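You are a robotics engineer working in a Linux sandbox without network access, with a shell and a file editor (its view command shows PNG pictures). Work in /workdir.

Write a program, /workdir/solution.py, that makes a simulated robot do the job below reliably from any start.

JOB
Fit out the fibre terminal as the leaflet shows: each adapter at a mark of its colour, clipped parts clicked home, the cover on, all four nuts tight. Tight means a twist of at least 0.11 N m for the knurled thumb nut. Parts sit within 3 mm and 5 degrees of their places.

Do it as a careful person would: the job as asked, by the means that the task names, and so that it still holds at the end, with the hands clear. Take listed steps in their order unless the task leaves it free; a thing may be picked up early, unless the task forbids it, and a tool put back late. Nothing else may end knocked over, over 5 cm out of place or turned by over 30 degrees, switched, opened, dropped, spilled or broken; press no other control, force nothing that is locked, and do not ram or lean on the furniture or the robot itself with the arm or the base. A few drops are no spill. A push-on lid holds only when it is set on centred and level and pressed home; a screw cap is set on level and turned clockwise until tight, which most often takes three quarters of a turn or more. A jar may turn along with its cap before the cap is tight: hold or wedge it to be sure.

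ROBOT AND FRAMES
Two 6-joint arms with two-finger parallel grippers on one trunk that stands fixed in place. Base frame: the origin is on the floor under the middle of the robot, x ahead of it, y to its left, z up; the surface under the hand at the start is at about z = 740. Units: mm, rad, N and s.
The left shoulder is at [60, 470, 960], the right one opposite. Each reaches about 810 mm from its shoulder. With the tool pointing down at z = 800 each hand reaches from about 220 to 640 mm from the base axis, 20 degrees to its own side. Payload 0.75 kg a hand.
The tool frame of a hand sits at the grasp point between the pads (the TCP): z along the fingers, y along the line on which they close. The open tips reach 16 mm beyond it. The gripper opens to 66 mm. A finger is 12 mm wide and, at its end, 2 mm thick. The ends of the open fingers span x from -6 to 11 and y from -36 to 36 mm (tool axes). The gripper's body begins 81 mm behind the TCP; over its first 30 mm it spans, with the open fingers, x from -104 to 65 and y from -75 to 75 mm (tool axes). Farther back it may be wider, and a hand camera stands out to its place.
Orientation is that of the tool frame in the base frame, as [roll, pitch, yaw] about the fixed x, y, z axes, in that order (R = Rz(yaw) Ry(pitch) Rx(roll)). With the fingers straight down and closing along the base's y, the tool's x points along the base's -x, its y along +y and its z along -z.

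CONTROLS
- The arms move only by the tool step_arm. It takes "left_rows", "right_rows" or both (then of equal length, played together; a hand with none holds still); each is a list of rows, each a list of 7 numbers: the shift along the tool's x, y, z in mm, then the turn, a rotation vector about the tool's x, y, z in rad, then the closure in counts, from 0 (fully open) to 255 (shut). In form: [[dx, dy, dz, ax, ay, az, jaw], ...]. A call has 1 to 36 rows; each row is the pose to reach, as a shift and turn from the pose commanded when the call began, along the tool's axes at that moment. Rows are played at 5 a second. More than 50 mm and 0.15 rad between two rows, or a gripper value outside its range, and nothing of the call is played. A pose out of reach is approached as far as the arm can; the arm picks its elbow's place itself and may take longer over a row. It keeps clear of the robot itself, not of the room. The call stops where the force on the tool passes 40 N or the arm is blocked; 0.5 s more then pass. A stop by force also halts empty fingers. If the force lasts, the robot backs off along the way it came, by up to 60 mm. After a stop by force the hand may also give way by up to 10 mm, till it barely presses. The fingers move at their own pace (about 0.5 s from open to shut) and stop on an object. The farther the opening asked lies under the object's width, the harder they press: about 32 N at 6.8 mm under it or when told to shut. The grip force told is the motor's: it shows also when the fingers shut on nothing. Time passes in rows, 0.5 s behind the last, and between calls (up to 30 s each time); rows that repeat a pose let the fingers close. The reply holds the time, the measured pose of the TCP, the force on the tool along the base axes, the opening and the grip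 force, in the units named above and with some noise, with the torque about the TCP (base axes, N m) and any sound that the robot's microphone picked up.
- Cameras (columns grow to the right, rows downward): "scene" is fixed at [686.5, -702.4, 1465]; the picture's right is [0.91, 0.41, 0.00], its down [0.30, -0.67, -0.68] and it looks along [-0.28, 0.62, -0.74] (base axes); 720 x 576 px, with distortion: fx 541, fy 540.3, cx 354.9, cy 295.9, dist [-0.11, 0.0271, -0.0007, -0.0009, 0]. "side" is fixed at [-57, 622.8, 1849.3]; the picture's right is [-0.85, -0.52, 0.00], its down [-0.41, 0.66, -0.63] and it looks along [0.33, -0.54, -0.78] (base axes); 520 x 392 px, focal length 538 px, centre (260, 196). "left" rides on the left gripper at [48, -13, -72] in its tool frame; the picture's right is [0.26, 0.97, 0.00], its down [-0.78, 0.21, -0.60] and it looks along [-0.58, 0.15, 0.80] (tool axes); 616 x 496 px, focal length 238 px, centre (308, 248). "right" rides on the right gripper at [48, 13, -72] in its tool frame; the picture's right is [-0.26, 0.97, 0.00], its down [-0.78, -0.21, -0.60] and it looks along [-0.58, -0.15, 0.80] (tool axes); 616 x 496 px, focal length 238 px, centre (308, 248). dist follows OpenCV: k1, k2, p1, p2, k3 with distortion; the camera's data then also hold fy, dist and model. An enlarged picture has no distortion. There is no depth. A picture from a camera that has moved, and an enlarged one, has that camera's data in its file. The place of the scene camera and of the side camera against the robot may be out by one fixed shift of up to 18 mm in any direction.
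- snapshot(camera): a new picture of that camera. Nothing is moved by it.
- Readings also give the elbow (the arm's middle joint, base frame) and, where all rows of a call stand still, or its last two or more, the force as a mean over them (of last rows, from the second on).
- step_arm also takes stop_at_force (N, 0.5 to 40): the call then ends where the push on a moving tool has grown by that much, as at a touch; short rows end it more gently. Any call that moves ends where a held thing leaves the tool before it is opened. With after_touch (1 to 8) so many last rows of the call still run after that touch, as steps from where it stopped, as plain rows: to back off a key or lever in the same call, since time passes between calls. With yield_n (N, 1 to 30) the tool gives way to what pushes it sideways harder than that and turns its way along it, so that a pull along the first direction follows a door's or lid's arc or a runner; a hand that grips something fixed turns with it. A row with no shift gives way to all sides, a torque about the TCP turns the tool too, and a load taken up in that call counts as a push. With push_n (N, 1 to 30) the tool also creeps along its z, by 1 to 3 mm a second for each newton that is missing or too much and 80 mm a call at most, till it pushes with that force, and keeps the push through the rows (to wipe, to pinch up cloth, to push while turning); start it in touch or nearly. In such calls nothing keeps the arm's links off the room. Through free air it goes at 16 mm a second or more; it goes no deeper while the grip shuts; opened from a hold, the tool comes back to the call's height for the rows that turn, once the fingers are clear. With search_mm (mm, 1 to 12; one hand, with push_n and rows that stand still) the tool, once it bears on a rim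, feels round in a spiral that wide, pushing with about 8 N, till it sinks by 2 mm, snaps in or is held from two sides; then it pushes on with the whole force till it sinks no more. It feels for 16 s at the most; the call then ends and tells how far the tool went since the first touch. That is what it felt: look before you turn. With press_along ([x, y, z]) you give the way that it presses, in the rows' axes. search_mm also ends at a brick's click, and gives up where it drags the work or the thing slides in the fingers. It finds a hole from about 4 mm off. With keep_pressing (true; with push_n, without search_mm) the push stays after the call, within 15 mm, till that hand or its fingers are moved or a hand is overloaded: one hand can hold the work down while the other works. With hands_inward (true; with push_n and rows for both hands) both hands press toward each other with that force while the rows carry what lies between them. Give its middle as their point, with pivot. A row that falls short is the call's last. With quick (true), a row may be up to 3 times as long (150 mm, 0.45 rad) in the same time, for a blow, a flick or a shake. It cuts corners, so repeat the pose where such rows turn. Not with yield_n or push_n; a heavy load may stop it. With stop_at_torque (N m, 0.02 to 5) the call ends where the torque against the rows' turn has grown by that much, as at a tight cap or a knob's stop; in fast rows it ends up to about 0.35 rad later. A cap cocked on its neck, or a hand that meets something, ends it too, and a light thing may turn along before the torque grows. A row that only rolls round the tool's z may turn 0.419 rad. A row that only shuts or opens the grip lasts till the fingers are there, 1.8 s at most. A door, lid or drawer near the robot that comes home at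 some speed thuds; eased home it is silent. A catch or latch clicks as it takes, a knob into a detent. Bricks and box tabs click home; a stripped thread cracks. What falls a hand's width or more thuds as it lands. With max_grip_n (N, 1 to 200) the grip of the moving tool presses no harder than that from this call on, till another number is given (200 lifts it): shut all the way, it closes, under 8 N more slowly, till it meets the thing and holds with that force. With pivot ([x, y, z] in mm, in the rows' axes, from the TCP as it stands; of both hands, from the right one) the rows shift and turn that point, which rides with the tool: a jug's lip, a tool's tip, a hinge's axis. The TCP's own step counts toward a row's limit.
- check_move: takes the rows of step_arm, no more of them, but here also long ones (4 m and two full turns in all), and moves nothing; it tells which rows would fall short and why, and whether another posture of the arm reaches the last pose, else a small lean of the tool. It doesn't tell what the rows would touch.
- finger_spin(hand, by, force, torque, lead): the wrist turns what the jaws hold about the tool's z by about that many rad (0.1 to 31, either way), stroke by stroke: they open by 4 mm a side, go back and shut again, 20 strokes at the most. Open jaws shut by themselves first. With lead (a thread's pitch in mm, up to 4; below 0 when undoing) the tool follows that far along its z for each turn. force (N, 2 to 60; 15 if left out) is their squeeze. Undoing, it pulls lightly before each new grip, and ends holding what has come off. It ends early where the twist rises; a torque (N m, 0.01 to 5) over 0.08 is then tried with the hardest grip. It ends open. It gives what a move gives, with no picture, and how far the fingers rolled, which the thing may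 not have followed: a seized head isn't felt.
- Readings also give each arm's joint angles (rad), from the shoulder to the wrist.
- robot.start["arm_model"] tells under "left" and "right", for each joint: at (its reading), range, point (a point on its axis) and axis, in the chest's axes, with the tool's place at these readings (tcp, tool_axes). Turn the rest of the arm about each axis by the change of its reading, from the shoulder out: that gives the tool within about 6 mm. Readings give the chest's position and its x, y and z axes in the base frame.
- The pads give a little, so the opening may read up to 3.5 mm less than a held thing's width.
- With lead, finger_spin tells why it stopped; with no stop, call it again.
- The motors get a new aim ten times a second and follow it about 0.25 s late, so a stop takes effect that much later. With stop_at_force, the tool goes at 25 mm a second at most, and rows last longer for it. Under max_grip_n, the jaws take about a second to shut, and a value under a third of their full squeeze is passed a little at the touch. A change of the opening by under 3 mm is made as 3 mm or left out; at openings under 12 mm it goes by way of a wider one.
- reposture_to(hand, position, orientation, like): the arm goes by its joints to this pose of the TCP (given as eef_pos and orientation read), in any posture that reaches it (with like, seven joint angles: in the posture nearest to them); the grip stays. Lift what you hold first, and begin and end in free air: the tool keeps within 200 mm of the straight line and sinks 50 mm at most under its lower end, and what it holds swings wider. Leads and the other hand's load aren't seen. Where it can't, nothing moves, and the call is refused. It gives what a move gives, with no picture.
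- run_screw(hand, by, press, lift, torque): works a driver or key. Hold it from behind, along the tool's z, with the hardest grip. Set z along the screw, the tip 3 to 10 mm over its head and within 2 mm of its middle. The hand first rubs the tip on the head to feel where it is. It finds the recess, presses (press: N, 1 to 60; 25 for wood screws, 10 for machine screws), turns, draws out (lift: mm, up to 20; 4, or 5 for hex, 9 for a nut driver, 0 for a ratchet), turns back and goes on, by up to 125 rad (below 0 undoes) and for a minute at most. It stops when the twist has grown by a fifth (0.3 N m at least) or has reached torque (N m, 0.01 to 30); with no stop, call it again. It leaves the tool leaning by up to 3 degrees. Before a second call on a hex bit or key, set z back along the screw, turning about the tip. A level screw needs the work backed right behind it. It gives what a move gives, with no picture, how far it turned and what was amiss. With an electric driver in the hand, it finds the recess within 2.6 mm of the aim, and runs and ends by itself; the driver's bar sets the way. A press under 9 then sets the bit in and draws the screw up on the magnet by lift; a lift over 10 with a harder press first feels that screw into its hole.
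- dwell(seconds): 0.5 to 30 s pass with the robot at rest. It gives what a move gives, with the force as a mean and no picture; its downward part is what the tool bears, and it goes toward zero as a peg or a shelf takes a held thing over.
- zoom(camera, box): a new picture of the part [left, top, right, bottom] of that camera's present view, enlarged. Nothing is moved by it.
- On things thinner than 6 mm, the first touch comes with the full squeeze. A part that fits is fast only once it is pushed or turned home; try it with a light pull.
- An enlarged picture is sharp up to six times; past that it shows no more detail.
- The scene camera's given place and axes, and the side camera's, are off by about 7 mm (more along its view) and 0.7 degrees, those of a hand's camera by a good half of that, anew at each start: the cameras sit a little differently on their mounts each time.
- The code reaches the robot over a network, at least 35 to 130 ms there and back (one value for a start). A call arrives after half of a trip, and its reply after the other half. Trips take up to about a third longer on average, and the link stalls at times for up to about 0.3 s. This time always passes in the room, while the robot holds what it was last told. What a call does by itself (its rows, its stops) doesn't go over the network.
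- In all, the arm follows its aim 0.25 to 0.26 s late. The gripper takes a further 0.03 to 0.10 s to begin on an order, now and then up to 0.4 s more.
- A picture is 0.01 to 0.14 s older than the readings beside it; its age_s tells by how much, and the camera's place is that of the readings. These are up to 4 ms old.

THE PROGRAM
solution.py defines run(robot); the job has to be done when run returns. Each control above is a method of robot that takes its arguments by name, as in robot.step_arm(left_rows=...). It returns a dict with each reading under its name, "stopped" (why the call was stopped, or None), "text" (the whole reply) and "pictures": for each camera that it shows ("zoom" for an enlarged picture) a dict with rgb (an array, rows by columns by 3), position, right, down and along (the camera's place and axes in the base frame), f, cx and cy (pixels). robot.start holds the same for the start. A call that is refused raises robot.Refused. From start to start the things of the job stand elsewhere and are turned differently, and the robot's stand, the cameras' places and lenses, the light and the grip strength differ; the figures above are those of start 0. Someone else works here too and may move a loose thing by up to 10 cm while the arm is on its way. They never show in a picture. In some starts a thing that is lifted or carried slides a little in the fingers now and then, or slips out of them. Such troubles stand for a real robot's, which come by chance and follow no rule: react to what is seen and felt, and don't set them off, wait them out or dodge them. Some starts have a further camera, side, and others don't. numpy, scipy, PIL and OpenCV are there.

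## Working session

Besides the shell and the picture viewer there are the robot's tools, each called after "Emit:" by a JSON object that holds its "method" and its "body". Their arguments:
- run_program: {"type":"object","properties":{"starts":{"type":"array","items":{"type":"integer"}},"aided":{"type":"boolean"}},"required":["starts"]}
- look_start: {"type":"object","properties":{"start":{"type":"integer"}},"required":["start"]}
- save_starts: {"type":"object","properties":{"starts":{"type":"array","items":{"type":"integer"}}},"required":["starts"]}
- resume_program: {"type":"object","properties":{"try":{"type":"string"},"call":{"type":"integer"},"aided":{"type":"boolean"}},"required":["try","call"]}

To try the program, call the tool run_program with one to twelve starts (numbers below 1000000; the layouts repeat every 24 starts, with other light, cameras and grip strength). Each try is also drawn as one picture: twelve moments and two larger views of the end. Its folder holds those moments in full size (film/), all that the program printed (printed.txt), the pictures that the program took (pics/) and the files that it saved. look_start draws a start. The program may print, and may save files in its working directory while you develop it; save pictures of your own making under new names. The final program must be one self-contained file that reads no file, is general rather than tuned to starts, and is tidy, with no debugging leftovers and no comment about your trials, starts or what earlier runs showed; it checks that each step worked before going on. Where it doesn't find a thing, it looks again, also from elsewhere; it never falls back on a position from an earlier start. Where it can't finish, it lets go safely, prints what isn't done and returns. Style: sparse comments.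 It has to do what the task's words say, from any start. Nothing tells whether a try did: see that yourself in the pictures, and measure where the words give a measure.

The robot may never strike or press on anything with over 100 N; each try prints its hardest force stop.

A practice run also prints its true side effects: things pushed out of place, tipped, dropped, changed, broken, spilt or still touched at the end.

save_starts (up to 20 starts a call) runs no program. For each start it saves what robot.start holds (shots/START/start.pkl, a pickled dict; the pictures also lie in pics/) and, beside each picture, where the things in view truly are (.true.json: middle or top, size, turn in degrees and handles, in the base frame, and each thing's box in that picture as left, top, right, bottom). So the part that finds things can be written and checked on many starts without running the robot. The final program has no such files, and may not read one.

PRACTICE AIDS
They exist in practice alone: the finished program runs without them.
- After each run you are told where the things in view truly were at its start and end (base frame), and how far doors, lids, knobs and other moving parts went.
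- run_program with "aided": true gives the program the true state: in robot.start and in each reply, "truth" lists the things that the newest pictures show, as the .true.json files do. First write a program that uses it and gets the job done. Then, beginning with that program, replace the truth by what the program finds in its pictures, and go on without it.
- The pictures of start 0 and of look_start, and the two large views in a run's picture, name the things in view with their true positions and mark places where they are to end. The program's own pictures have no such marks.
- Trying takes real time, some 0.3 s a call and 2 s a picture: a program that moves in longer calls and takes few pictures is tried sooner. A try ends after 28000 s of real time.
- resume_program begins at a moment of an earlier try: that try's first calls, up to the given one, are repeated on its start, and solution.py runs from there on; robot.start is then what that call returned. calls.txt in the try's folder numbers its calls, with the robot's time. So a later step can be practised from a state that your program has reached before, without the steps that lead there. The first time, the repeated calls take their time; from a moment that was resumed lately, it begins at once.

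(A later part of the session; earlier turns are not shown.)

```bash
cd /workdir; cat src/j_hands.py src/m_seat.py
```

```text
# ---------------------------------------------------------------- moving about, picking up and setting down

def fit_thing(view, shape, T, others, info, stages, reaches=(1.5, 0.8, 0.5), axes=None, enough=0.85):
    """Fits a shape that is expected at T in the base frame; info and stages are along the base's axes or the given ones."""
    F = pose(apply(T, shape.centre), axes)
    own, start = inv(F) @ T, inv(view.camera) @ F

    def edges(C):
        back = inv(view.camera @ C)
        return Edges(view, [(shape, own)], C, [(s, back @ at) for s, at in others], inv(F) @ pose(Z * TABLE), F[2, :3])

    fit = Fit(start, -1)
    for first in range(len(stages)):
        if fit.support < enough:
            C = hunt(edges, start, np.zeros(3), stages[first:], 500)
            fit = max(fit, refine([edges(C)], C, start, info, reaches), key=lambda fit: fit.support)
    fit.world = view.camera @ fit.T @ own
    return fit


ON_TABLE = spread((6, 6, 0.7), (0.4, 0.4, 12))
NEARBY = (((2.5, 2.5, 0.3), (0.1, 0.1, 6), 0.002, 1.5), ((0.8, 0.8, 0.3), (0.1, 0.1, 2), 0.002, 0.6))
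ANYHOW = spread(6, 12), ((3, 11, 0.02, 1.6), (1, 3.5, 0.008, 0.7))


def shows_underside(view, T):
    """Whether a standing grommet shows the dark grooves that run beside its web underneath."""
    x, y = np.meshgrid(np.linspace(-4.5, 4.5, 19), np.arange(-50, 51) / 10)
    uv = view.pixels(apply(T, np.stack([x, y, 0 * x + GROMMET.size[2]], -1)))
    across = np.median(view.sample(uv).mean(2), 1, keepdims=True)
    dips = cv2.morphologyEx(across, cv2.MORPH_BLACKHAT, np.ones((23, 1)))[12:-12]
    return T[2, 2] > 0.9 and unit(view.eye - T[:3, 3])[2] > 0.85 and view.shows(uv).all() and dips.sum() > 6


class Bench:
    """What is known of the table, and the arms' ways across it."""

    def __init__(self, robot):
        self.robot = robot
        self.arms = [Arm(robot, "right"), Arm(robot, "left")]
        self.shell, self.loose, self.sites = Part(shell_kind, None), [], []
        self.ground = np.full(MAP_SIZE[::-1], TABLE, np.float32)
        self.ground[:PLATFORM_X] = PLATFORM_TOP
        self.usable = np.zeros(self.ground.shape, np.uint8)
        self.held, self.grasp, self.hand = None, None, self.arms[0]
        self.setbacks, self.mirages, self.snags = 0, [], []  # in this step; finds and grips that came to nothing

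    @property
    def W(self):
        return self.shell.T

    def seated(self):
        return [Part(site.kind, self.W @ site.at) for site in self.sites if site.filled]

    def parts(self, but=None):
        return [part for part in [self.shell] + self.seated() + self.loose if part is not but and part is not self.held]

    def relief(self, but=None, extra=()):
        return Relief(self.ground, self.usable, self.parts(but) + list(extra), 0.7 * max(self.setbacks - 1, 0), self.snags)

    def around(self, point, but=None, within=70):
        return [(part.kind.shape, part.T) for part in self.parts(but)
                if norm((part.middle - point)[:2]) < within + part.kind.radius]

    def park(self, arm):
        T = pose((300, 1.15 * arm.chain.shoulder[1], 990), DOWN)
        if norm(arm.tool[:3, 3] - T[:3, 3]) > 25:
            self.go(arm, T)

    def travel(self, arm, T, jaw=None):
        for other in self.arms:
            if other is not arm:
                self.park(other)
        self.hand = arm
        self.go(arm, T, jaw)

    def go(self, arm, T, jaw=None):
        """Up, across and down again, no higher than what lies between demands."""
        relief, start = self.relief(), arm.tool
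        load = None if self.held is None else apply(self.grasp, self.held.kind.hull)
        opening = max(arm.opening, jaw or 0)
        lowest = lambda tool: apply(tool, np.vstack([FINGERS, BODY] + ([] if load is None else [load])))[:, 2].min()

        def column(tool, level):
            rise = max(level - lowest(tool), 0)
            tools = np.array([shifted(tool, Z * h) for h in np.linspace(0, rise, int(rise / 22) + 2)])
            return list(arm.chain.ik(tools, min(arm.chain.ik(tool)[2], FOLD)))

        far = norm((T - start)[:2, 3]) > 50
        for level in TABLE + np.array([22, 36, 52, 65, 85, 110, 150, 200])[2 * far:]:
            up, down = column(start, level), column(T, level)[::-1]
            a, b = up[-1], down[0]
            count = int(np.abs((b - a) * [14, 12, 10, 8, 8, 8]).max()) + 2
            across_q = np.linspace(a, b, 6 * count)
            across = arm.chain.fk(across_q)
            if (min(relief.clearance(across, o, load).min() for o in (opening, arm.opening)) > 7
                    and arm.leeway(across_q).min() > 14):
                break
        s = np.linspace(0, 1, count + 1)[1:]
        across = [a + (b - a) * u for u in 0.5 * s + 0.25 * (1 - np.cos(PI * s))]
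        rising = norm(up[-1] - up[0]) > 1e-3
        if rising and jaw is not None and not arm.glide(up[1:], rest=False):
            raise Trouble("the arm was stopped on its way up")
        path = (up[1:] + [a] if rising and jaw is None else []) + across
        if not arm.glide(path + ([b] + down[1:] if norm(down[-1] - b) > 1e-3 else []), jaw):
            raise Trouble("the arm was stopped on its way")

    def sight_part(self, arm, part):
        """Fits a loose part from where the hand is; returns its pose as that arm sees it, or None."""
        view = close_up(arm, part.middle, part.kind.radius + 9)
        if view is None:
            return None
        fit = fit_thing(view, part.kind.shape, part.T, self.around(part.middle, part),
                        *(ANYHOW if part.perched else (ON_TABLE, NEARBY)))
        LOG(view, fit, "sight " + part.kind.name)
        if fit.support < (0.7 if part.perched else 0.62) or fit.count < 30:
            return None
        return part.kind.upended(fit.world) if part.kind is grommet and shows_underside(view, fit.world) else fit.world

    def reach(self, arm, part, grip):
        """Has a last look at the part and brings the fingers down to it; returns its pose, or None if it lies differently."""
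        kind, planned = part.kind, part.T
        relief, back = self.relief(), nudge(grip.tools, (-7, 0, -45, 0, 0, 0))
        qs = arm.chain.ik(np.array([shifted(back, Z * h) for h in range(0, 110, 6)]), FOLD)
        clear = (relief.clearance(arm.chain.fk(qs), grip.opening + 8) > 5) & (arm.leeway(qs) > 14)
        self.snags.append(grip.tools)
        self.travel(arm, arm.chain.fk(qs[np.r_[clear[:-1], True].argmax()]), jaw=grip.opening)
        seen = self.sight_part(arm, part)
        if seen is None:
            self.mirages.append(part)
            raise Lost(part)
        if kind.round:
            seen = seen @ turned(Z, -gap(planned, seen)[5])
        part.T = seen if part.perched else levelled(kind, seen)
        change = gap(planned, part.T)
        if norm(change[:3]) > 4 or norm(change[3:]) > 0.14:
            SAY("  differently", change)
            self.snags.pop()
            return None
        T = shifted(part.T, apply(seen, kind.bulk.centre) - part.middle)
        tool = T @ inv(planned) @ grip.tools
        above = shifted(tool, Z * max(apply(part.T, kind.hull)[:, 2].max() + 8 - apply(tool, Z * TIP)[2], 8))
        if relief.clearance(arm.chain.fk(np.array(arm.line(above, 6))), grip.opening).min() < 2:
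            self.go(arm, above)
        aim = arm.settle_over(above, [Z * TIP], 1.1, 3)
        drop = (tool - above)[:3, 3]
        free = arm.glide([arm.chain.ik(shifted(aim, drop * s)) for s in (0.4, 0.75, 1)])
        for _ in range(2):
            SAY("  down", (arm.tool - tool)[:3, 3])
            if free and arm.tool[2, 3] > tool[2, 3] + 1:
                drop = drop + np.clip((tool - arm.tool)[:3, 3], -3, 3)
                free = arm.glide([arm.chain.ik(shifted(aim, drop))])
        if not free or arm.tool[2, 3] > tool[2, 3] + 3:
            arm.slide(shifted(above, Z * 15))
            raise Trouble("the fingers did not get round the " + kind.name)
        SAY("pick", kind.name, arm.name, "miss", gap(tool, arm.tool)[:3], "z", seen[2, 3] - part.T[2, 3], "change", change[:3])
        return T

    def pick(self, arm, part, grip):
        """Takes the part, unless it lies a little differently."""
        kind, T = part.kind, self.reach(arm, part, grip)
        if T is None:
            return False
        arm.stay(3, jaw=0)
        SAY("  opening", arm.opening, grip.width)
        if not (0.6 * kind.spans.min() < arm.opening if part.perched else -4.5 < arm.opening - grip.width < 3):
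            arm.stay(2, jaw=grip.opening)
            arm.slide(shifted(arm.tool, Z * 30))
            self.mirages.append(part)
            raise Lost(part)
        self.snags.pop()
        self.held, self.grasp = part, inv(arm.tool) @ T
        self.grasp[1, 3] -= apply(self.grasp, kind.pinch if part.T[2, 2] > 0.9 else kind.bulk.centre)[1]
        self.taken_at, arm.load = arm.tool, kind.weight
        return True

    def dropped(self, arm):
        return arm.opening < 0.5 * self.held.kind.spans.min() or "left the tool" in arm.stop

    def check_hold(self, arm):
        if self.dropped(arm):
            raise Trouble("the " + self.held.kind.name + " slipped out of the fingers")

    def let_go(self, arm, rise=30):
        """Opens as wide as there is room, so that no finger catches on the way up."""
        openings = np.minimum(arm.opening + np.array([26, 20, 15, 11, 8]), OPEN)
        clear = self.relief().clearance(np.array([arm.tool] * 5), openings + 4)
        opening = openings[(clear >= min(clear[-1] - 0.3, 4)).argmax()]
        arm.load, self.held = 0.0, None
        arm.play([arm.command(arm.q)] * 4, jaw=opening)
        SAY("  let go", opening, arm.opening, clear)
        if openings[-1] < arm.opening < opening - 2:
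            arm.stay(3, jaw=arm.opening - 4)
        arm.slide(shifted(arm.tool, Z * rise), 10, rest=False)

    def set_down(self, arm, tool):
        self.travel(arm, shifted(tool, Z * 6))
        arm.slide(tool, 3)
        self.check_hold(arm)
        self.let_go(arm)


class Lost(Trouble):
    def __init__(self, part, why="is not where it should be"):
        super().__init__("the " + part.kind.name + " " + why)
        part.lost = True


# ---------------------------------------------------------------- seating parts

STILL_HELD = spread((1, 0.7, 0.3), (0.5, 0.7, 1.0)), (((0.7, 0.5, 0.2), 0.5, 0.001, 0.6),)
SLID = spread((4, 0.7, 4), (0.7, 9, 1.2)), (((2.5, 0.5, 2.5), (0.5, 6, 0.7), 0.001, 1.5), (0.6, (0.3, 2, 0.4), 0.003, 0.6))


class Seater(Surveyor):
    """Brings held parts into their sites."""

    def sight_shell(self, arm):
        """Fits the shell from where the hand is, as that arm sees it."""
        view, (things, others) = snapshot(arm), self.fitted_out()
        others += [] if self.held is None else [(self.held.kind.shape, inv(self.W) @ view.tool @ self.grasp)]
        edges = lambda T: Edges(view, things, T, others, floor=HERE)
        start, fits = inv(view.camera) @ self.W, []
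        for stages in ([(1.5, 0.6, 0.005, 1.2)], [((9, 9, 1), (0.2, 0.2, 4), 0.003, 2.2), (2, 0.8, 0.005, 1.2)]):
            T = hunt(edges, start, SHELL.centre, stages, 500 if len(stages) == 1 else 3000)
            fits.append(refine([edges(T)], T, start, spread((20, 20, 2), (0.5, 0.5, 8)), (2, 1, 0.6)))
            if fits[-1].support > 0.74 * self.veiled():
                break
        fit = max(fits, key=lambda fit: fit.support)
        LOG(view, fit, "shell")
        SAY("  shell %.2f" % fit.support, fit.count, gap(self.W, view.camera @ fit.T) * [1, 1, 1, 57, 57, 57])
        if fit.support < 0.62 * self.veiled():
            raise Lost(self.shell)
        self.shell.T = view.camera @ fit.T

    def sight_held(self, arm):
        """Fits the part in the fingers, first where it was and then as if it had slid between the pads."""
        kind = self.held.kind
        view = close_up(arm, apply(arm.tool @ self.grasp, kind.shape.centre), kind.radius + 6)
        T, shape = view.tool @ self.grasp, SHADED_COVER if kind is cover else kind.shape
        near, far = (fit_thing(view, shape, T, self.around(T[:3, 3]), info, stages, axes=view.tool[:3, :3])
                     for info, stages in (STILL_HELD, SLID))
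        fit = far if far.support > near.support + (0.12 if kind is splitter else 0.07) else near
        LOG(view, fit, "held " + kind.name)
        SAY("  held %.2f %.2f" % (near.support, far.support), gap(T, near.world) * [1, 1, 1, 57, 57, 57], gap(T, far.world) * [1, 1, 1, 57, 57, 57])
        self.grasp = inv(view.tool) @ fit.world
        if fit.support < (0.5 if kind is splitter else 0.6) or (fit.world[2, 2] < np.cos(rad(12)) and view.tool[2, 2] < -0.99):
            raise Trouble("the " + kind.name + " has shifted in the fingers")

    def home_tool(self, arm, site):
        """The tool pose at which the held part sits in its site, with the camera over the shell if that is easy."""
        options = site_tools(site, self.W)
        inward = options[:, :3, 0] @ (self.W[:3, 3] - apply(self.W, site.at[:3, 3]))
        best = options[(strain(arm, options) - inward / 400).argmin()]
        R = (inv(self.W @ site.at) @ best @ self.grasp)[:3, :3]
        yaw = heading(R[:, 0]) if site.kind.round else round(heading(R[:, 0]) / PI) * PI
        return self.W @ site.at @ turned(Z, yaw) @ inv(self.grasp)

    def shows_seated(self, arm, site):
        self.sight_shell(arm)
        T = self.W @ site.at
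        view = close_up(arm, apply(T, site.kind.shape.centre), site.kind.radius + 6)
        if view is None:
            return False
        others = [(shape, at) for shape, at in self.around(T[:3, 3]) if norm(at - T) > 0.1]
        loose = 2 if site.kind is nut and not site.tight else 0
        fit = fit_thing(view, site.kind.shape, shifted(T, Z * loose), others, spread((0.7, 0.7, 1 + loose), 0.7),
                        (((0.5, 0.5, 0.5 + loose), 0.5, 0.003, 0.7),))
        LOG(view, fit, "seat " + site.kind.name)
        SAY("  seat %.2f" % fit.support, gap(T, fit.world) * [1, 1, 1, 57, 57, 57])
        off = gap(T, fit.world)[:3]
        if loose and fit.support > 0.65 and off[2] > 3.5 and site.turn > TURNS:
            site.turn = 0.0  # it has not taken the thread
        return fit.support > 0.65 and norm(off) < 3 + 2.5 * loose

    def confirm(self, site):
        """Looks for the site's part in its place, from where the hand is and then from other sides."""
        if not self.setbacks and self.shows_seated(self.hand, site):
            return
        point = apply(self.W @ site.at, site.kind.shape.centre)
        for yaw in CHANCE.uniform(0, PI) + np.arange(3) * 2 * PI / 3:
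            found = self.outlook(self.arms, point, 150 + site.kind.radius / 2, yaws=yaw + np.array([-0.5, 0, 0.5]))
            if found is not None:
                self.travel(*found, jaw=OPEN)
                if self.shows_seated(found[0], site):
                    return
        site.filled = False
        self.loose.append(Part(site.kind, self.W @ site.at))
        raise Lost(self.loose[-1])

    def push(self, arm, aim, force, aside=np.zeros(3)):
        """The command that bears down with that force from a little under the tool's present height."""
        sunk = shifted(aim, aside + Z * (arm.tool[2, 3] - 2.5 - aim[2, 3]))
        way = np.clip((arm.chain.ik(shifted(aim, 2 * aside - Z * 6)) - arm.chain.ik(aim)) / 0.002, -1, 1)
        return arm.command(arm.chain.ik(sunk), way) + arm.lead(-Z * force)

    def wriggle(self, arm, aim):
        """Eases a part that has caught high up and bears down on it again from other sides; returns whether it sinks."""
        caught = arm.tool[2, 3]
        aim = shifted(aim, Z * (caught - aim[2, 3]))
        tip = pose(apply(aim, Z * TIP))
        for lean, k, sign in product((0, 1), (0, 1), (1, -1)):
            axis = sign * self.W[:3, k]
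            moved = tip @ turned(axis, rad(3)) @ inv(tip) @ aim if lean else shifted(aim, 1.5 * axis)
            arm.glide([arm.chain.ik(shifted(moved, Z * 2.5))] * 2, rest=False)
            for _ in range(2):
                arm.play([self.push(arm, moved, 3)] * 2)
            SAY("   wriggle", lean, k, sign, arm.tool[2, 3] - caught)
            if arm.tool[2, 3] < caught - 1.5:
                return True
        return False

    def press(self, arm, site, home, aim):
        """Pushes down ever harder, rocking where the part sticks, until it snaps or rests."""
        snaps, height = arm.snaps, lambda: arm.tool[2, 3] - home[2, 3]
        most, caught = (24, max(0.68 * site.entry, 5)) if site.kind.clicks else (8, 5)
        for force in np.arange(4, most + 1, 4):
            for _ in range(5):
                before = height()
                arm.play([self.push(arm, aim, force)] * 2)
                SAY("   F", force, gap(home, arm.tool)[:3] * [1, 1, -1], arm.force, arm.heard())
                if arm.snaps > snaps:
                    return
                if height() > before - 0.8:
                    break
            if force in (4, 12) and height() > (2.0 if force == 4 else 0.5):
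                ways = [0 * X] + [3.5 * sign * self.W[:3, k] for k in (0, 1) for sign in (1, -1)]
                arm.play([self.push(arm, aim, force, way) for way in ways[::-1] for _ in range(3)])
                SAY("   rock", gap(home, arm.tool)[:3] * [1, 1, -1], arm.force, arm.heard())
            if arm.snaps > snaps or (height() > caught and not self.wriggle(arm, aim)):
                return

    def enter(self, arm, site):
        """Lowers the held part until it is in its guides; returns the tool's home pose and the aim for it."""
        kind, bias = site.kind, np.zeros(3)
        bite = 1.0 if kind is nut else 1.5 if kind is splitter else 2.5
        self.travel(arm, shifted(self.home_tool(arm, site), Z * (site.entry + 10)))
        for attempt in range(8):
            self.check_hold(arm)
            W = self.W
            self.sight_shell(arm)
            if attempt and ((self.W - W) @ site.at)[2, 3] > 2.5:  # the part has stuck in its guides and lifts the shell
                SAY("  stuck")
                self.shell.T = W
                arm.glide([arm.chain.ik(shifted(aim, Z * (site.entry + h))) for h in (7, 4, 1, -1, -3)], rest=False)
                return home, aim
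            self.sight_held(arm)
            home = self.home_tool(arm, site)
            guided = apply(self.grasp, kind.guided)
            aim = arm.settle_over(shifted(home, Z * (site.entry + 3)), guided, 0.6, 5)
            aim = shifted(aim, bias - Z * (site.entry + 3))
            arm.glide([arm.chain.ik(shifted(aim, Z * (site.entry + h))) for h in (1, -1, -bite - 0.5, -bite - 2)], rest=False)
            SAY("  tap", gap(home, arm.tool)[:3] * [1, 1, -1], "entry", site.entry, arm.force, arm.heard())
            if arm.tool[2, 3] - home[2, 3] > site.entry - bite:
                arm.play([self.push(arm, aim, 2)] * 2)
                SAY("  tap2", gap(home, arm.tool)[:3] * [1, 1, -1])
            miss = (apply(arm.tool, guided) - apply(home, guided)) * [1, 1, 0]
            depth, aside = home[2, 3] + site.entry - arm.tool[2, 3], norm(miss, axis=1).max()
            if depth > bite or aside < (1.1 if kind is nut and depth > 0 else 0.7):
                return home, aim
            bias = np.clip(bias - 0.4 * miss.mean(0), -1.5, 1.5)
            arm.slide(shifted(home, Z * (site.entry + 10)), 6)
        raise Trouble("the " + kind.name + " does not go in")


# ---------------------------------------------------------------- nuts

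THREAD, TURNS, STROKE, TWIST = 4.8, 12 * PI, 2.8, 0.2
NUT_JAW, ROLL = 32.0, np.eye(6)[5]


class Fitter(Seater):
    def round_nut(self, arm, at, roll, pad):
        """The upright tool pose with a nut that far along the pads and the wrist rolled so."""
        R = leaning(0)
        for _ in range(3):
            T = pose(at - R @ (pad, 0, TIP + 7), R)
            R = R @ rot(Z * wrap(roll - arm.chain.ik(T)[5]))
        return T

    def sight_nut(self, arm, at):
        view = close_up(arm, at + Z * 7, 20)
        stages = (((3, 3, 0.5), 0.1, 0.001, 1.4), ((0.8, 0.8, 0.3), 0.1, 0.001, 0.6))
        fit = view and fit_thing(view, NUT, pose(at), [(SHELL, self.W)], spread((6, 6, 0.5), 0.5), stages)
        LOG(view, fit, "nut")
        if not fit or fit.support < 0.65:
            raise Trouble("the nut is not on its stud")
        SAY("  nut %.2f" % fit.support, fit.world[:3, 3] - at, "in tool", apply(inv(view.tool), fit.world[:3, 3]))
        return np.r_[fit.world[:2, 3], at[2]]

    def regrip(self, arm, at, roll, pad):
        """Rolls the open fingers back and shuts them on the nut that stands about there."""
        arm.play([np.r_[arm.aim[:5], roll - arm.offset[5]]], jaw=NUT_JAW)
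        at = self.sight_nut(arm, at)
        tool = self.round_nut(arm, at, roll, pad)
        if (np.abs(gap(tool, arm.tool)[:3]) > (1.2, 2, 2)).any():
            arm.settle_over(tool, [Z * TIP], 1.1, 3)
        arm.stay(3, jaw=0)
        if abs(arm.opening - 17) > 2.5:
            arm.stay(2, jaw=NUT_JAW)
            raise Trouble("the fingers missed the nut")
        return at

    def bearing_down(self, arm, force):
        """What to add to the command so that the hand holds the shell still while it turns a nut."""
        return self.push(arm, arm.tool, force) - arm.command(arm.q)

    def spin(self, arm, site, by):
        """One stroke on a nut that should still run freely; returns whether it was felt to bind."""
        start, rest, aim = arm.q[5], arm.aim, arm.aim + self.bearing_down(arm, 3)
        before = arm.tool  #DEV
        whole = arm.play([aim + ROLL * a for a in np.linspace(0, by, int(by / 0.3) + 2)], stop_at_torque=0.25)
        binds, turn = not whole or arm.twist > np.median(arm.drags) + TWIST, arm.q[5] - start
        arm.drags += [] if binds else [arm.twist]
        site.turn += turn
        SAY("spin %.2f" % site.turn, (arm.tool - before)[:3, 3], "F", arm.force, "twist", arm.twist, arm.opening)
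        arm.play([rest + ROLL * turn])
        arm.stay(2, jaw=NUT_JAW)
        return binds

    def wind(self, arm, site, at):
        """Turns the nut bit by bit until it holds or the pads ride up its knurl; returns the twist that it took."""
        start, rest, tool = arm.q[5], arm.aim, arm.tool
        aim, twists, openings = rest + self.bearing_down(arm, 7), [0.0], [arm.opening]
        for turn in np.arange(0.2, 2.7, 0.2):
            pivoted = arm.chain.ik(pose(at) @ turned(Z, -turn) @ pose(-at) @ tool) - arm.chain.ik(tool)
            free = arm.play([aim + pivoted])
            twists.append(arm.twist - np.median(arm.drags))
            openings.append(arm.opening)
            held = np.convolve(twists, (0.5, 0.5), "valid").max()
            SAY("   wind %.2f" % (site.turn + arm.q[5] - start), twists[-1], arm.opening, apply(arm.tool @ inv(tool), at) - at, arm.force)
            slipping = held > TWIST and (twists[-1] < held - 0.05 or arm.opening > min(openings) + 0.6)
            if not free or slipping or held > 1.5 * TWIST or arm.opening < 14.5:
                break
        site.turn += arm.q[5] - start
        arm.play([rest + pivoted])
        arm.stay(2, jaw=NUT_JAW)
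        return held

    def tighten(self, site):
        """Screws down the nut that sits on its stud, until it holds the twist."""
        arm, at, snug = self.hand, apply(self.W, site.at[:3, 3]), False
        if norm(apply(arm.tool, Z * (TIP + 7)) - at) > 20:
            arm = fitters(self.arms, site, self.W, (1.3, np.inf))[0]
            self.travel(arm, self.round_nut(arm, at + Z * 22, -STROKE, 0), jaw=NUT_JAW)
        seat, winds = at[2], 0
        try:
            while not site.tight and winds < 6:
                at[2], free = seat + max(THREAD * (1 - site.turn / TURNS), 0), TURNS - 0.4 - site.turn
                if free > 0.5 and not snug:
                    at = self.regrip(arm, at, -STROKE, 0.8)
                    snug = self.spin(arm, site, min(free, 2 * STROKE))
                else:
                    at = self.regrip(arm, at, -1.3 + CHANCE.uniform(-1, 1) * (self.setbacks > 0), PAD_X)
                    site.tight, snug, winds = self.wind(arm, site, at) > TWIST - 0.01 * winds, False, winds + 1
                self.shell.T = shifted(self.W, (at - apply(self.W, site.at[:3, 3])) * [1, 1, 0])
        finally:
            arm.slide(shifted(arm.tool, Z * 30), 10, jaw=NUT_JAW)
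        if not site.tight:
            raise Trouble("the nut does not come tight")
```

```bash
cd /workdir; cat src/h_bench.py src/i_plan.py
```

```text
# ---------------------------------------------------------------- the bench

ON_SIDE = [rot(X * PI / 2), rot(-X * PI / 2)]


class Kind:
    """A sort of part: its look, the point where it is pinched, and the axis across which it is held for fitting."""

    def __init__(self, name, shape, count, pinch, across, clicks=True, alike=False, bulk=None, weight=0.0, spans=None, ends=0):
        self.name, self.shape, self.count, self.clicks, self.weight = name, shape, count, clicks, weight
        self.pinch, self.across, self.round = np.array(pinch, float), across, across is None
        self.alike = alike  # looks much the same upside down
        self.guided = np.array([(-ends, 0, 0), (ends, 0, 0)], float)
        self.bulk = bulk or shape
        self.spans = np.array(spans or shape.size, float)
        self.radius = norm(self.bulk.size) / 2
        lo, hi = self.bulk.centre - self.bulk.size / 2, self.bulk.centre + self.bulk.size / 2
        grid = np.stack(np.meshgrid(*(np.linspace(a, b, int((b - a) / 14) + 2) for a, b in zip(lo, hi))), -1).reshape(-1, 3)
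        if not len(self.bulk.lo):
            grid[:, :2] *= np.minimum(hi[0] / np.maximum(norm(grid[:, :2], axis=1, keepdims=True), 1e-6), 1)
        self.hull = grid

    def resting(self, R, x, y):
        """The pose on the table with that orientation and the middle over x, y."""
        middle = R @ self.bulk.centre
        return pose((x - middle[0], y - middle[1], TABLE - (self.hull @ R[2]).min()), R)

    def upended(self, T):
        return T @ pose(self.bulk.centre) @ turned(X, PI) @ pose(-self.bulk.centre)


COVER_BULK = Shape([(x, x + 10, y, y + 8, 0, 18, GLASS) for x in range(-100, 100, 10) for y in range(-68, 68, 8)]
                   + painted(both([(100, 120, -9, 9, 0, 18)]) + [(-32, 32, -8, 8, 0, 33.4)], WHITE))
shell_kind = Kind("shell", SHELL, 1, (PINS[0], 20, 10), None, weight=1.5, spans=(12, 12, 99))
spool = Kind("spool", SPOOL, 2, (0, 0, 14.5), None)
splitter = Kind("splitter", SPLITTER, 1, (0, 0, 10.5), 1, alike=True, ends=28)
blue_adapter, green_adapter = (Kind(name + " adapter", adapter_shape(colour, 0.45), 3, (0, 0, 5.3), 1, alike=True,
                                    bulk=adapter_shape(colour, 0), spans=(21, 27.3, 10))
                               for name, colour in (("blue", BLUE), ("green", GREEN)))
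grommet = Kind("grommet", GROMMET, 2, (0, 0, 8), 1, alike=True)
clamp = Kind("clamp", CLAMP, 1, (0, 0, 5), 1, clicks=False, alike=True, ends=26)
nut = Kind("nut", NUT, 4, (0, 0, 11), None, clicks=False)
deck = Kind("deck", DECK, 1, (0, 0, 5.5), 1, clicks=False, ends=43)
holder = Kind("holder", HOLDER, 2, (0, 0, 12), 1)
cover = Kind("cover", COVER, 1, (0, 0, 25), 1, clicks=False, bulk=COVER_BULK, weight=1.0, spans=(99, 16, 99), ends=111)
LOOSE = (spool, splitter, blue_adapter, green_adapter, grommet, clamp, nut, deck, holder, cover)


class Part:
    """A perched part lies on or against something, not flat on the table."""

    def __init__(self, kind, T, perched=False):
        self.kind, self.T, self.perched, self.lost = kind, T, perched, False

    @property
    def middle(self):
        return apply(self.T, self.kind.bulk.centre)


class Site:
    """A part's place in the shell; entry is how far above it the part first meets what guides it."""

    def __init__(self, kind, at, entry):
        self.kind, self.at, self.entry = kind, pose(at), entry
        self.filled, self.tight, self.done, self.turn = False, False, False, 0.0


def leaflet_steps(colours):
    deck_top = 15.65 + 3.6
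    return ([Site(spool, (x, -10, 4), 14.3) for x in POSTS] + [Site(splitter, (46, -29, 4), 5.8)]
            + [Site(kind, (x, -63.5, 11.3), 10.7) for kind, x in zip(colours, SLOTS)]
            + [Site(grommet, (x, 66.5, 7.1), 14.9) for x in NOTCHES] + [Site(clamp, (-57, 38, 12), 14)]
            + [Site(nut, (x, 38, 20), 6.0) for x in CLAMP_STUDS] + [Site(deck, (44, 20, 15.65), 10)]
            + [Site(holder, (44 + x, 20, deck_top), 4.8) for x in (-19, 19)] + [Site(cover, (0, 0, 22), 12.6)]
            + [Site(nut, (x, 0, 40), 7.3) for x in COVER_STUDS])


MAP_CORNER, MAP_SIZE = np.array([0.0, -800.0]), (1600, 900)
PLATFORM_X, PLATFORM_TOP = PLATFORM_EDGE + (7, 3)
METERS_X, METERS_TOP = 470, TABLE + 88  # instruments stand at the back, to the left of the parts


def cells(P):
    """Columns and rows of points in the 1 mm maps."""
    i = np.clip(np.round(P[..., :2] - MAP_CORNER), 0, np.array(MAP_SIZE[::-1]) - 1).astype(np.int32)
    return i[..., ::-1]


def look_up(chart, P):
    i = cells(P)
    return chart[i[..., 1], i[..., 0]]


def disc(radius):
    return cv2.getStructuringElement(cv2.MORPH_ELLIPSE, (2 * radius + 1,) * 2)


def solids(shape):
    """The corner points of each of a shape's solids."""
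    boxes = [np.array([[x, y, z] for x in (a[0], b[0]) for y in (a[1], b[1]) for z in (a[2], b[2])])
             for a, b in zip(shape.lo, shape.hi)]
    ring = np.arange(12) * PI / 6
    return boxes + [np.array([[x + r * np.cos(a), y + r * np.sin(a), z] for a in ring for z in (z0, z1)])
                    for x, y, r, z0, z1, _ in shape.cyl]


class Relief:
    """Heights of all that the hands must keep clear of, and the room left for setting things down.

    whim shuffles the choice among good grips, and those like the snags, which have failed, are shunned."""

    def __init__(self, ground, usable, parts, whim=0.0, snags=()):
        heights, self.whim, self.snags = ground.copy(), whim, snags
        blocks = [apply(part.T, P) for part in parts for P in solids(part.kind.bulk)]
        for P in sorted(blocks, key=lambda P: P[:, 2].max()):
            cv2.fillConvexPoly(heights, cv2.convexHull(cells(P).copy()), float(P[:, 2].max()))
        heights = np.maximum(heights, ground)
        self.fine = cv2.dilate(heights, disc(1))
        self.coarse = cv2.dilate(heights, disc(8)) + 3
        meters = self.coarse[METERS_X:, MAP_SIZE[0] - usable.any(0)[::-1].argmax() + 23:]
        meters[:] = np.maximum(meters, METERS_TOP)
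        self.room = cv2.distanceTransform((heights < TABLE + 1).astype(np.uint8), cv2.DIST_L2, 3) * usable

    def clearance(self, tools, opening, held=None):
        """The least height of the hand, and of points that it holds, over the relief, for a stack of tool poses."""
        R, p = np.swapaxes(tools[:, :3, :3], 1, 2), tools[:, None, :3, 3]
        apart = np.sign(FINGERS[:, 1:2]) * tools[:, None, :3, 1] * np.reshape(opening, (-1, 1, 1)) / 2
        body = BODY if held is None else np.vstack([BODY, held])
        return np.minimum(*((P[..., 2] - look_up(chart, P)).min(1)
                            for P, chart in ((FINGERS @ R + p + apart, self.fine), (body @ R + p, self.coarse))))


# ---------------------------------------------------------------- planning grips and moves

def levelled(kind, T):
    """The resting pose on the table that is nearest to T."""
    R = T[:3, :3]
    k = np.abs(R[2]).argmax()
    aside = kind.round and abs(R[2, 2]) < 0.7
    now, up = (R[:, 2], unit(R[:, 2] * [1, 1, 0])) if aside else (R[:, k], Z * np.sign(R[2, k]))
    return kind.resting(rot(unit(np.cross(now, up)) * angle_between(now, up)) @ R, *apply(T, kind.bulk.centre)[:2])


def lies_flat(kind, T, height=2.5, tilt=7):
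    rest = levelled(kind, T)
    return apply(T, kind.bulk.centre)[2] < apply(rest, kind.bulk.centre)[2] + height and norm(gap(T, rest)[3:]) < rad(tilt)


def strain(arm, tools):
    """A cost of reaching tool poses: small in the middle of the arm's range, infinite beyond it."""
    q = arm.chain.ik(tools)
    over = lambda value, width: np.maximum(value / width, 0) ** 2
    cost = (over(1.0 - q[..., 2], 0.4) + over(q[..., 1] - 1.1, 0.12) + over(0.7 - q[..., 4], 0.3)
            + over(q[..., 4] - 1.85, 0.3) + over(np.abs(q[..., 3]) - 0.7, 0.8) + over(np.abs(q[..., 5]) - 1.9, 1.6))
    cost[~within_reach(q)] = np.inf
    near = np.isfinite(cost) & (tools[:, 0, 3] < 360)
    leeway = arm.leeway(q[near])
    cost[near] += np.where(leeway > 11.5, over(24 - leeway, 11), np.inf)
    for barred in arm.barred:
        away = (q - barred) ** 2 @ (1, 1, 1, 1, 1, 0.3)
        cost += np.where(away > 0.005, 3 * np.exp(-away / 0.1), np.inf)
    return cost


def combos(*values):
    return [v.ravel() for v in np.meshgrid(*map(np.asarray, values), indexing="ij")]


def cross_ways(kind, T):
    """The level directions across which a part can be gripped: heading, width, and its length the other way."""
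    R = T[:3, :3]
    if kind.round and abs(R[2, 2]) > 0.7:
        return [(a, kind.spans[0], 0) for a in np.arange(12) * PI / 12]
    if kind.round:
        return [(heading(R[:, 2]) + PI / 2, kind.spans[0], 0), (heading(R[:, 2]), kind.spans[2], 0)]
    level = np.argsort(np.abs(R[2]))[:2]
    return [(heading(R[:, i]), kind.spans[i], min(kind.spans[j], 70)) for i, j in (level, level[::-1]) if kind.spans[i] < 58]


class Grips:
    """Tool poses that grip a part, with the jaws' openings, the widths gripped and their costs."""

    def __init__(self, tools, opening, width, tilt, cost):
        self.tools, self.opening, self.width, self.tilt, self.cost = tools, opening, width, tilt, cost

    def __len__(self):
        return len(self.cost)

    def __getitem__(self, i):
        return Grips(self.tools[i], self.opening[i], self.width[i], self.tilt[i], self.cost[i])

    def feasible(self, arm, relief):
        """Those that the arm can take without touching anything, best first."""
        failures = sum((norm(self.tools[:, :3, 3] - T[:3, 3], axis=1) < 9)
                       & (norm(self.tools[:, :3, :3] - T[:3, :3], axis=(1, 2)) < 0.3) for T in relief.snags)
        cost = self.cost + strain(arm, self.tools) + relief.whim * CHANCE.random(len(self))
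        cost += np.where(failures < 2, 1.5 * failures, np.inf)
        grips = Grips(self.tools, self.opening, self.width, self.tilt, cost)[np.isfinite(cost)]
        if len(grips):
            clear = relief.clearance(grips.tools, grips.opening)
            roomy = relief.clearance(grips.tools, grips.opening + 5)
            grips.cost = np.where(clear > 0.3, grips.cost + 0.5 * (roomy < 0.3), np.inf)
        order = np.argsort(grips.cost)
        return grips[order[np.isfinite(grips.cost[order])]]


def grips_on(kind, T, ways, tilts=(0,), rolls=(0,), skews=(0,), shifts=(0,), lifts=(0,), pad=PAD_X):
    """Grips across the given ways: tilted about the closing line, rolled, askew, shifted along the part or higher up."""
    way, side, tilt, roll, skew, shift, lift, gap_each = combos(range(len(ways)), (0, PI), rad(tilts), rad(rolls),
                                                                rad(skews), shifts, lifts, (8, 4.5, 2.5))
    floor, slant = 1.2, np.sqrt(max(1 - np.max(T[2, :3] ** 2), 0)) * kind.spans.min()
    angle, width, length = np.array(ways)[way].T
    R = about(2, angle + side + skew - PI / 2) @ DOWN @ about(1, tilt) @ about(0, roll)
    pinch = apply(T, kind.pinch if T[2, 2] > 0.9 else kind.bulk.centre)
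    along = np.c_[-np.sin(angle), np.cos(angle), 0 * angle] * (shift * np.maximum(length - 24, 0) / 2)[:, None]
    tools = poses(pinch + along + lift[:, None] * Z - R @ np.array([pad, 0, TIP - 3.5]), R)
    opening = np.minimum(width / np.cos(skew) + 12 * np.abs(np.tan(skew)) + slant + 2 * gap_each, OPEN)
    lowest = (tools[:, 2, 3] + R[:, 2, 2] * TIP + np.minimum(R[:, 2, 0] * -1.6, R[:, 2, 0] * 8.3)
              - np.abs(R[:, 2, 1]) * (opening / 2 + 1.4))
    tools[:, 2, 3] += np.maximum(TABLE + floor - lowest, 0)
    top = apply(T, kind.hull)[:, 2].max()
    higher_tip = np.maximum(lowest, TABLE + floor) + np.abs(R[:, 2, 1]) * (opening + width) / 2
    cost = ((tilt / 0.55) ** 2 + (roll / 0.2) ** 2 + (skew / 0.25) ** 2 + np.abs(shift) + 2.5 / gap_each
            + 0.01 * width + lift / 2.5)
    keep = (higher_tip < top - 2) & ((length > 24) | (shift == 0))
    return Grips(tools, opening, width, tilt, cost)[keep]


def fitting_grips(kind, T):
    """The upright grips with which a part goes into the shell."""
    ways = cross_ways(kind, T) if kind.round else [(heading(T[:3, kind.across]), kind.spans[kind.across], 0)]
    return grips_on(kind, T, ways, pad=1.0 if kind is nut else PAD_X)


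def carrying_grips(kind, T):
    if kind is cover and not lies_flat(kind, T):
        return grips_on(kind, T, cross_ways(kind, T), (0, 12, -12, 24, -24), rolls=(0, 8, -8, 16, -16, 24, -24), lifts=(0, 2.5, 5))
    if kind in (shell_kind, cover):
        return grips_on(kind, T, cross_ways(kind, T), tilts=(0, 8, -8, 16, -16, 24, -24))
    crooked = {} if kind.round else dict(rolls=(0, 12, -12), skews=(0, 18, -18), shifts=(0, 1, -1))
    if not lies_flat(kind, T):
        return grips_on(kind, T, cross_ways(kind, T), (0, 14, -14, 28, -28, -40), lifts=(0, 2.5, 5), **crooked)
    return grips_on(kind, T, cross_ways(kind, T), (0, 12, -12, 24, -24, 33, -33, 40, -40, -45, -49), **crooked)


def site_tools(site, W):
    """The tool poses in which a part can be held when it sits at its site."""
    kind, T = site.kind, W @ site.at
    ways = [(heading(T[:3, 1]), kind.spans[1], 0)]
    if kind is nut:
        ways = [(heading(T[:3, 1]) + a, kind.spans[1], 0) for a in np.arange(4) * PI / 4]
    return grips_on(kind, T, ways).tools[::3]


def fitters(arms, site, W, limits=(1.3, 3.0)):
    """The arms that reach a site with ease, or else those that just do."""
    efforts = [strain(arm, site_tools(site, W)).min() for arm in arms]
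    limit = next((limit for limit in limits if min(efforts) < limit), 0)
    return [arm for arm, effort in zip(arms, efforts) if effort < limit]


class Move:
    """Picking a part up and setting it down elsewhere, where it comes to rest at T."""

    def __init__(self, arm, grip, release, T, cost):
        self.arm, self.grip, self.release, self.T, self.cost = arm, grip, release, T, cost


SPOTS = np.stack(combos(np.arange(200, 640, 12.0), np.arange(-520, 420, 12.0)), -1)
RESIDUE = rad(14)


def set_downs(arm, kind, grips, T, after, relief, wish, limit):
    """Moves with one of the grips that leave the part turned by after (one rotation for each grip), or that about z."""
    spots = SPOTS[(look_up(relief.room, SPOTS) > kind.bulk.size.min() / 2 + 6) & np.isfinite(wish(SPOTS))]
    rng, found = np.random.default_rng(len(spots) + int(10 * relief.whim)), []
    for k in range(len(grips) if len(spots) else 0):
        grip, (tipped, settled) = grips[k], after(grips[k])
        spot, yaw = spots[rng.integers(len(spots), size=1500)], rng.uniform(-PI, PI, 1500)
        turn = poses(np.c_[spot, 0 * yaw], about(2, yaw))
        rest = kind.resting(settled @ T[:3, :3], 0, 0)
        tools = turn @ kind.resting(tipped @ T[:3, :3], 0, 0) @ inv(T) @ grip.tools
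        tools[:, 2, 3] += 0.5
        cost = grip.cost + strain(arm, tools) + wish(spot) + 0.1 * np.abs(yaw) + norm(spot - T[:2, 3], axis=1) / 600
        cost += relief.whim * rng.random(1500)
        best = np.argsort(cost)[:min(np.isfinite(cost).sum(), 400)]
        if len(best):
            foot = apply(rest, kind.hull) @ np.swapaxes(turn[best, :3, :3], 1, 2) + turn[best, None, :3, 3]
            room = look_up(relief.room, foot).min(1)
            free = (room > 6) & (relief.clearance(tools[best], grip.width + 12) > 0.3)
            total = np.where(free, cost[best] + 2 * np.maximum(1 - room / 24, 0), np.inf)
            found += [Move(arm, grip, tools[best[i]], turn[best[i]] @ rest, total[i])
                      for i in np.argsort(total)[:limit] if free[i]]
    return found


def varied(grips, count):
    """The best grips that differ in their leaning."""
    chosen = []
    for k, tool in enumerate(grips.tools):
        if len(chosen) < count and all(np.abs(tool[:3, :3] - grips.tools[j, :3, :3]).max() > 0.19 for j in chosen):
            chosen.append(k)
    return grips[np.array(chosen, int)]


def carries(arm, kind, T, around, without, wish, limit=2):
    grips = varied(carrying_grips(kind, T).feasible(arm, around), 12)
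    return set_downs(arm, kind, grips, T, lambda grip: (np.eye(3), np.eye(3)), without, wish, limit)


def tippings(arm, kind, T, around, without, wish, limit=2):
    """Moves that tip a part over by a quarter turn towards standing; it drops the last bit by itself."""
    top = T[:3, 2]
    ways = [way for way in cross_ways(kind, T) if abs(np.cos(way[0]) * top[0] + np.sin(way[0]) * top[1]) < 0.3 and way[2] < 30]
    if abs(top[2]) > 0.7 and not kind.round:
        ways = ways[:1] if len(ways) < 2 else [max(ways, key=lambda way: abs(np.cos(way[0] - heading(T[:3, 0]))))]
    if not ways:
        return []
    grips = grips_on(kind, T, ways, tilts=(-38, -43, -47, 30, 35), skews=(0,))
    if abs(top[2]) < 0.7:
        grips = grips[grips.tools[:, :3, 2] @ top < 0]

    def after(grip):
        axis = -np.sign(grip.tilt) * grip.tools[:3, 1]
        return rot(axis * (PI / 2 - RESIDUE)), rot(axis * PI / 2)

    return set_downs(arm, kind, varied(grips.feasible(arm, around), 4), T, after, without, wish, limit)


def near_shoulders(arms, avoid=None):
    """A wish for spots that are well within the reach of one of these arms."""
    def wish(spots):
        r = np.min([norm(spots - arm.chain.shoulder[:2], axis=1) for arm in arms], 0)
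        cost = (np.maximum(r - 480, 0) / 90) ** 2 + (np.maximum(285 - spots[:, 0], 0) / 40) ** 2
        return cost if avoid is None else np.where(avoid(spots), np.inf, cost)
    return wish


def dragging(arm, part, own, without, usable):
    """The best move that draws a part into more room under the shut fingertips, if there is one."""
    yaw, tilt, dx, dy = combos(np.arange(12) * PI / 6, rad((0, 15, -15, 30, -30)), (-3, 0, 3), (-3, 0, 3))
    R = about(2, yaw) @ DOWN @ about(1, tilt)
    tools = poses(part.middle + np.c_[dx, dy, 0 * dx] - R @ np.array([PAD_X, 0, TIP]), R)
    tools[:, 2, 3] -= own.clearance(tools, 0)
    touches = Grips(tools, 0 * yaw, 0 * yaw, tilt, (tilt / 0.4) ** 2 + np.hypot(dx, dy) / 6).feasible(arm, without)[:60]
    hull, best = apply(part.T, part.kind.hull), None
    crowded = cv2.GaussianBlur(((without.fine > hull[:, 2].min() + 3) | (usable == 0)).astype(np.float32), (0, 0), 7)
    for way in 28 * about(2, np.arange(16 if len(touches) else 0) * PI / 8)[:, 0]:
        steps = np.linspace(0.25, 1, 4)[:, None] * way
        passed = [poses(touches.tools[:, :3, 3] + step, touches.tools[:, :3, :3]) for step in steps]
        cost = (touches.cost + strain(arm, passed[-1]) + 20 * look_up(crowded, hull + steps[:, None]).mean()
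                + near_shoulders([arm])((part.middle + way)[None, :2]) + without.whim * CHANCE.random() / 4)
        cost[np.min([without.clearance(at, 0) for at in passed], 0) < 0.3] = np.inf
        k = cost.argmin()
        if cost[k] < (best.cost if best else np.inf):
            best = Move(arm, touches[k], passed[-1][k], shifted(part.T, way), cost[k])
    return best


class Planner:
    """Finds the few moves that bring a part upright to where a fitting arm can take it."""

    def __init__(self, arms, relief_with, kind):
        self.arms, self.relief_with, self.kind = arms, relief_with, kind
        self.without = relief_with(None)

    def take(self, T, takers):
        """The best arm and grip for fitting the part that lies at T, if any."""
        if T[2, 2] < 0.9:
            return None
        around = self.relief_with(T)
        options = [(arm, fitting_grips(self.kind, T).feasible(arm, around)) for arm in takers]
        options = [(arm, grips[0]) for arm, grips in options if len(grips)]
        return min(options, key=lambda option: option[1].cost, default=None)

    def moves(self, T, takers, tip):
        around, wish = self.relief_with(T), near_shoulders(takers)
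        found = [move for arm in self.arms
                 for move in (tippings if tip else carries)(arm, self.kind, T, around, self.without, wish)]
        return sorted(found, key=lambda move: move.cost)

    def route(self, T, takers, depth):
        """A list of that many moves after which the part can be taken, or None."""
        if depth == 0:
            return [] if self.take(T, takers) else None
        quarters = 0 if T[2, 2] > 0.9 else 1 if abs(T[2, 2]) < 0.7 else 2
        options = self.moves(T, takers if depth == 1 else self.arms, True)[:6] if 0 < quarters <= depth else []
        if quarters < depth:
            options += self.moves(T, takers, False)[:(12, 8, 4, 3)[depth - 1]]
        for move in options:
            rest = self.route(move.T, takers, depth - 1)
            if rest is not None:
                return [move] + rest
        return None


def shell_distance(points, spots, yaws):
    """How far points lie outside the shell, for each of its poses."""
    d = points[None, :, :2] - spots[:, None]
    cos, sin = np.cos(yaws)[:, None], np.sin(yaws)[:, None]
    x, y = np.abs(d[..., 0] * cos + d[..., 1] * sin), np.abs(d[..., 1] * cos - d[..., 0] * sin)
    return np.minimum(np.hypot(np.maximum(x - 100, 0), np.maximum(y - 69, 0)), np.hypot(np.maximum(x - 113, 0), y) - 8)


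def swept_distance(points, W, spots, yaws):
    """The same along the shell's straight way from W to each pose."""
    yaw = heading(W[:, 0])
    return np.min([shell_distance(points, W[:2, 3] + s * (spots - W[:2, 3]), yaw + s * (yaws - yaw))
                   for s in (0.25, 0.5, 0.75, 1)], 0)


def shell_places(arms, W, sites, parts, usable):
    """Poses to drag the shell to so that every site is in reach, with the parts in the way, easiest first."""
    dx, dy, turn = combos(np.arange(-200, 101, 10.0), np.arange(-200, 201, 10.0), rad(np.arange(-90, 91, 7.5)))
    spots, yaws = W[:2, 3] + np.c_[dx, dy], heading(W[:, 0]) + turn
    place = lambda P: P @ np.swapaxes(about(2, yaws), 1, 2)[..., :2] + spots[:, None]
    at = place(np.array([site.at[:3, 3] for site in sites]))
    reach = np.min([norm(at - arm.chain.shoulder[:2], axis=2) for arm in arms], 0)
    cost = ((np.maximum(reach.max(1) - 550, 0) / 22) ** 2 + (np.maximum(300 - at[..., 0].min(1), 0) / 40) ** 2
            + np.hypot(dx, dy) / 250 + 0.5 * np.abs(turn) + 0.7 * ((dx != 0) | (dy != 0) | (turn != 0)))
    rim = np.array([(x, y, 0) for x in (-95, 0, 95) for y in (-63, 63)] + [(x, 0, 0) for x in COVER_STUDS])
    good = (reach.max(1) < 582) & (at[..., 0].min(1) > 250) & look_up(usable, place(rim)).all(1)
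    for part in parts:
        if part.kind is cover:
            shoulder = min((arm.chain.shoulder for arm in arms), key=lambda p: norm(p - part.middle))
            good &= norm(spots - shoulder[:2], axis=1) < 578
    spots, yaws, cost = spots[good], yaws[good], cost[good]
    moved = (norm(spots - W[:2, 3], axis=1) > 1) | (np.abs(yaws - heading(W[:, 0])) > 0.01)
    blocked = []
    for part in parts:
        foot = np.unique(np.round(apply(part.T, part.kind.hull)[:, :2] / 4) * 4, axis=0)
        blocked.append(moved & (swept_distance(foot, W, spots, yaws).min(1) < 10))
        cost = cost + blocked[-1] * {cover: 8, deck: 1.6}.get(part.kind, 1)
    return [(flat(*spots[k], TABLE, yaws[k]), [part for part, b in zip(parts, blocked) if b[k]])
            for k in np.argsort(cost)[:200]]
```

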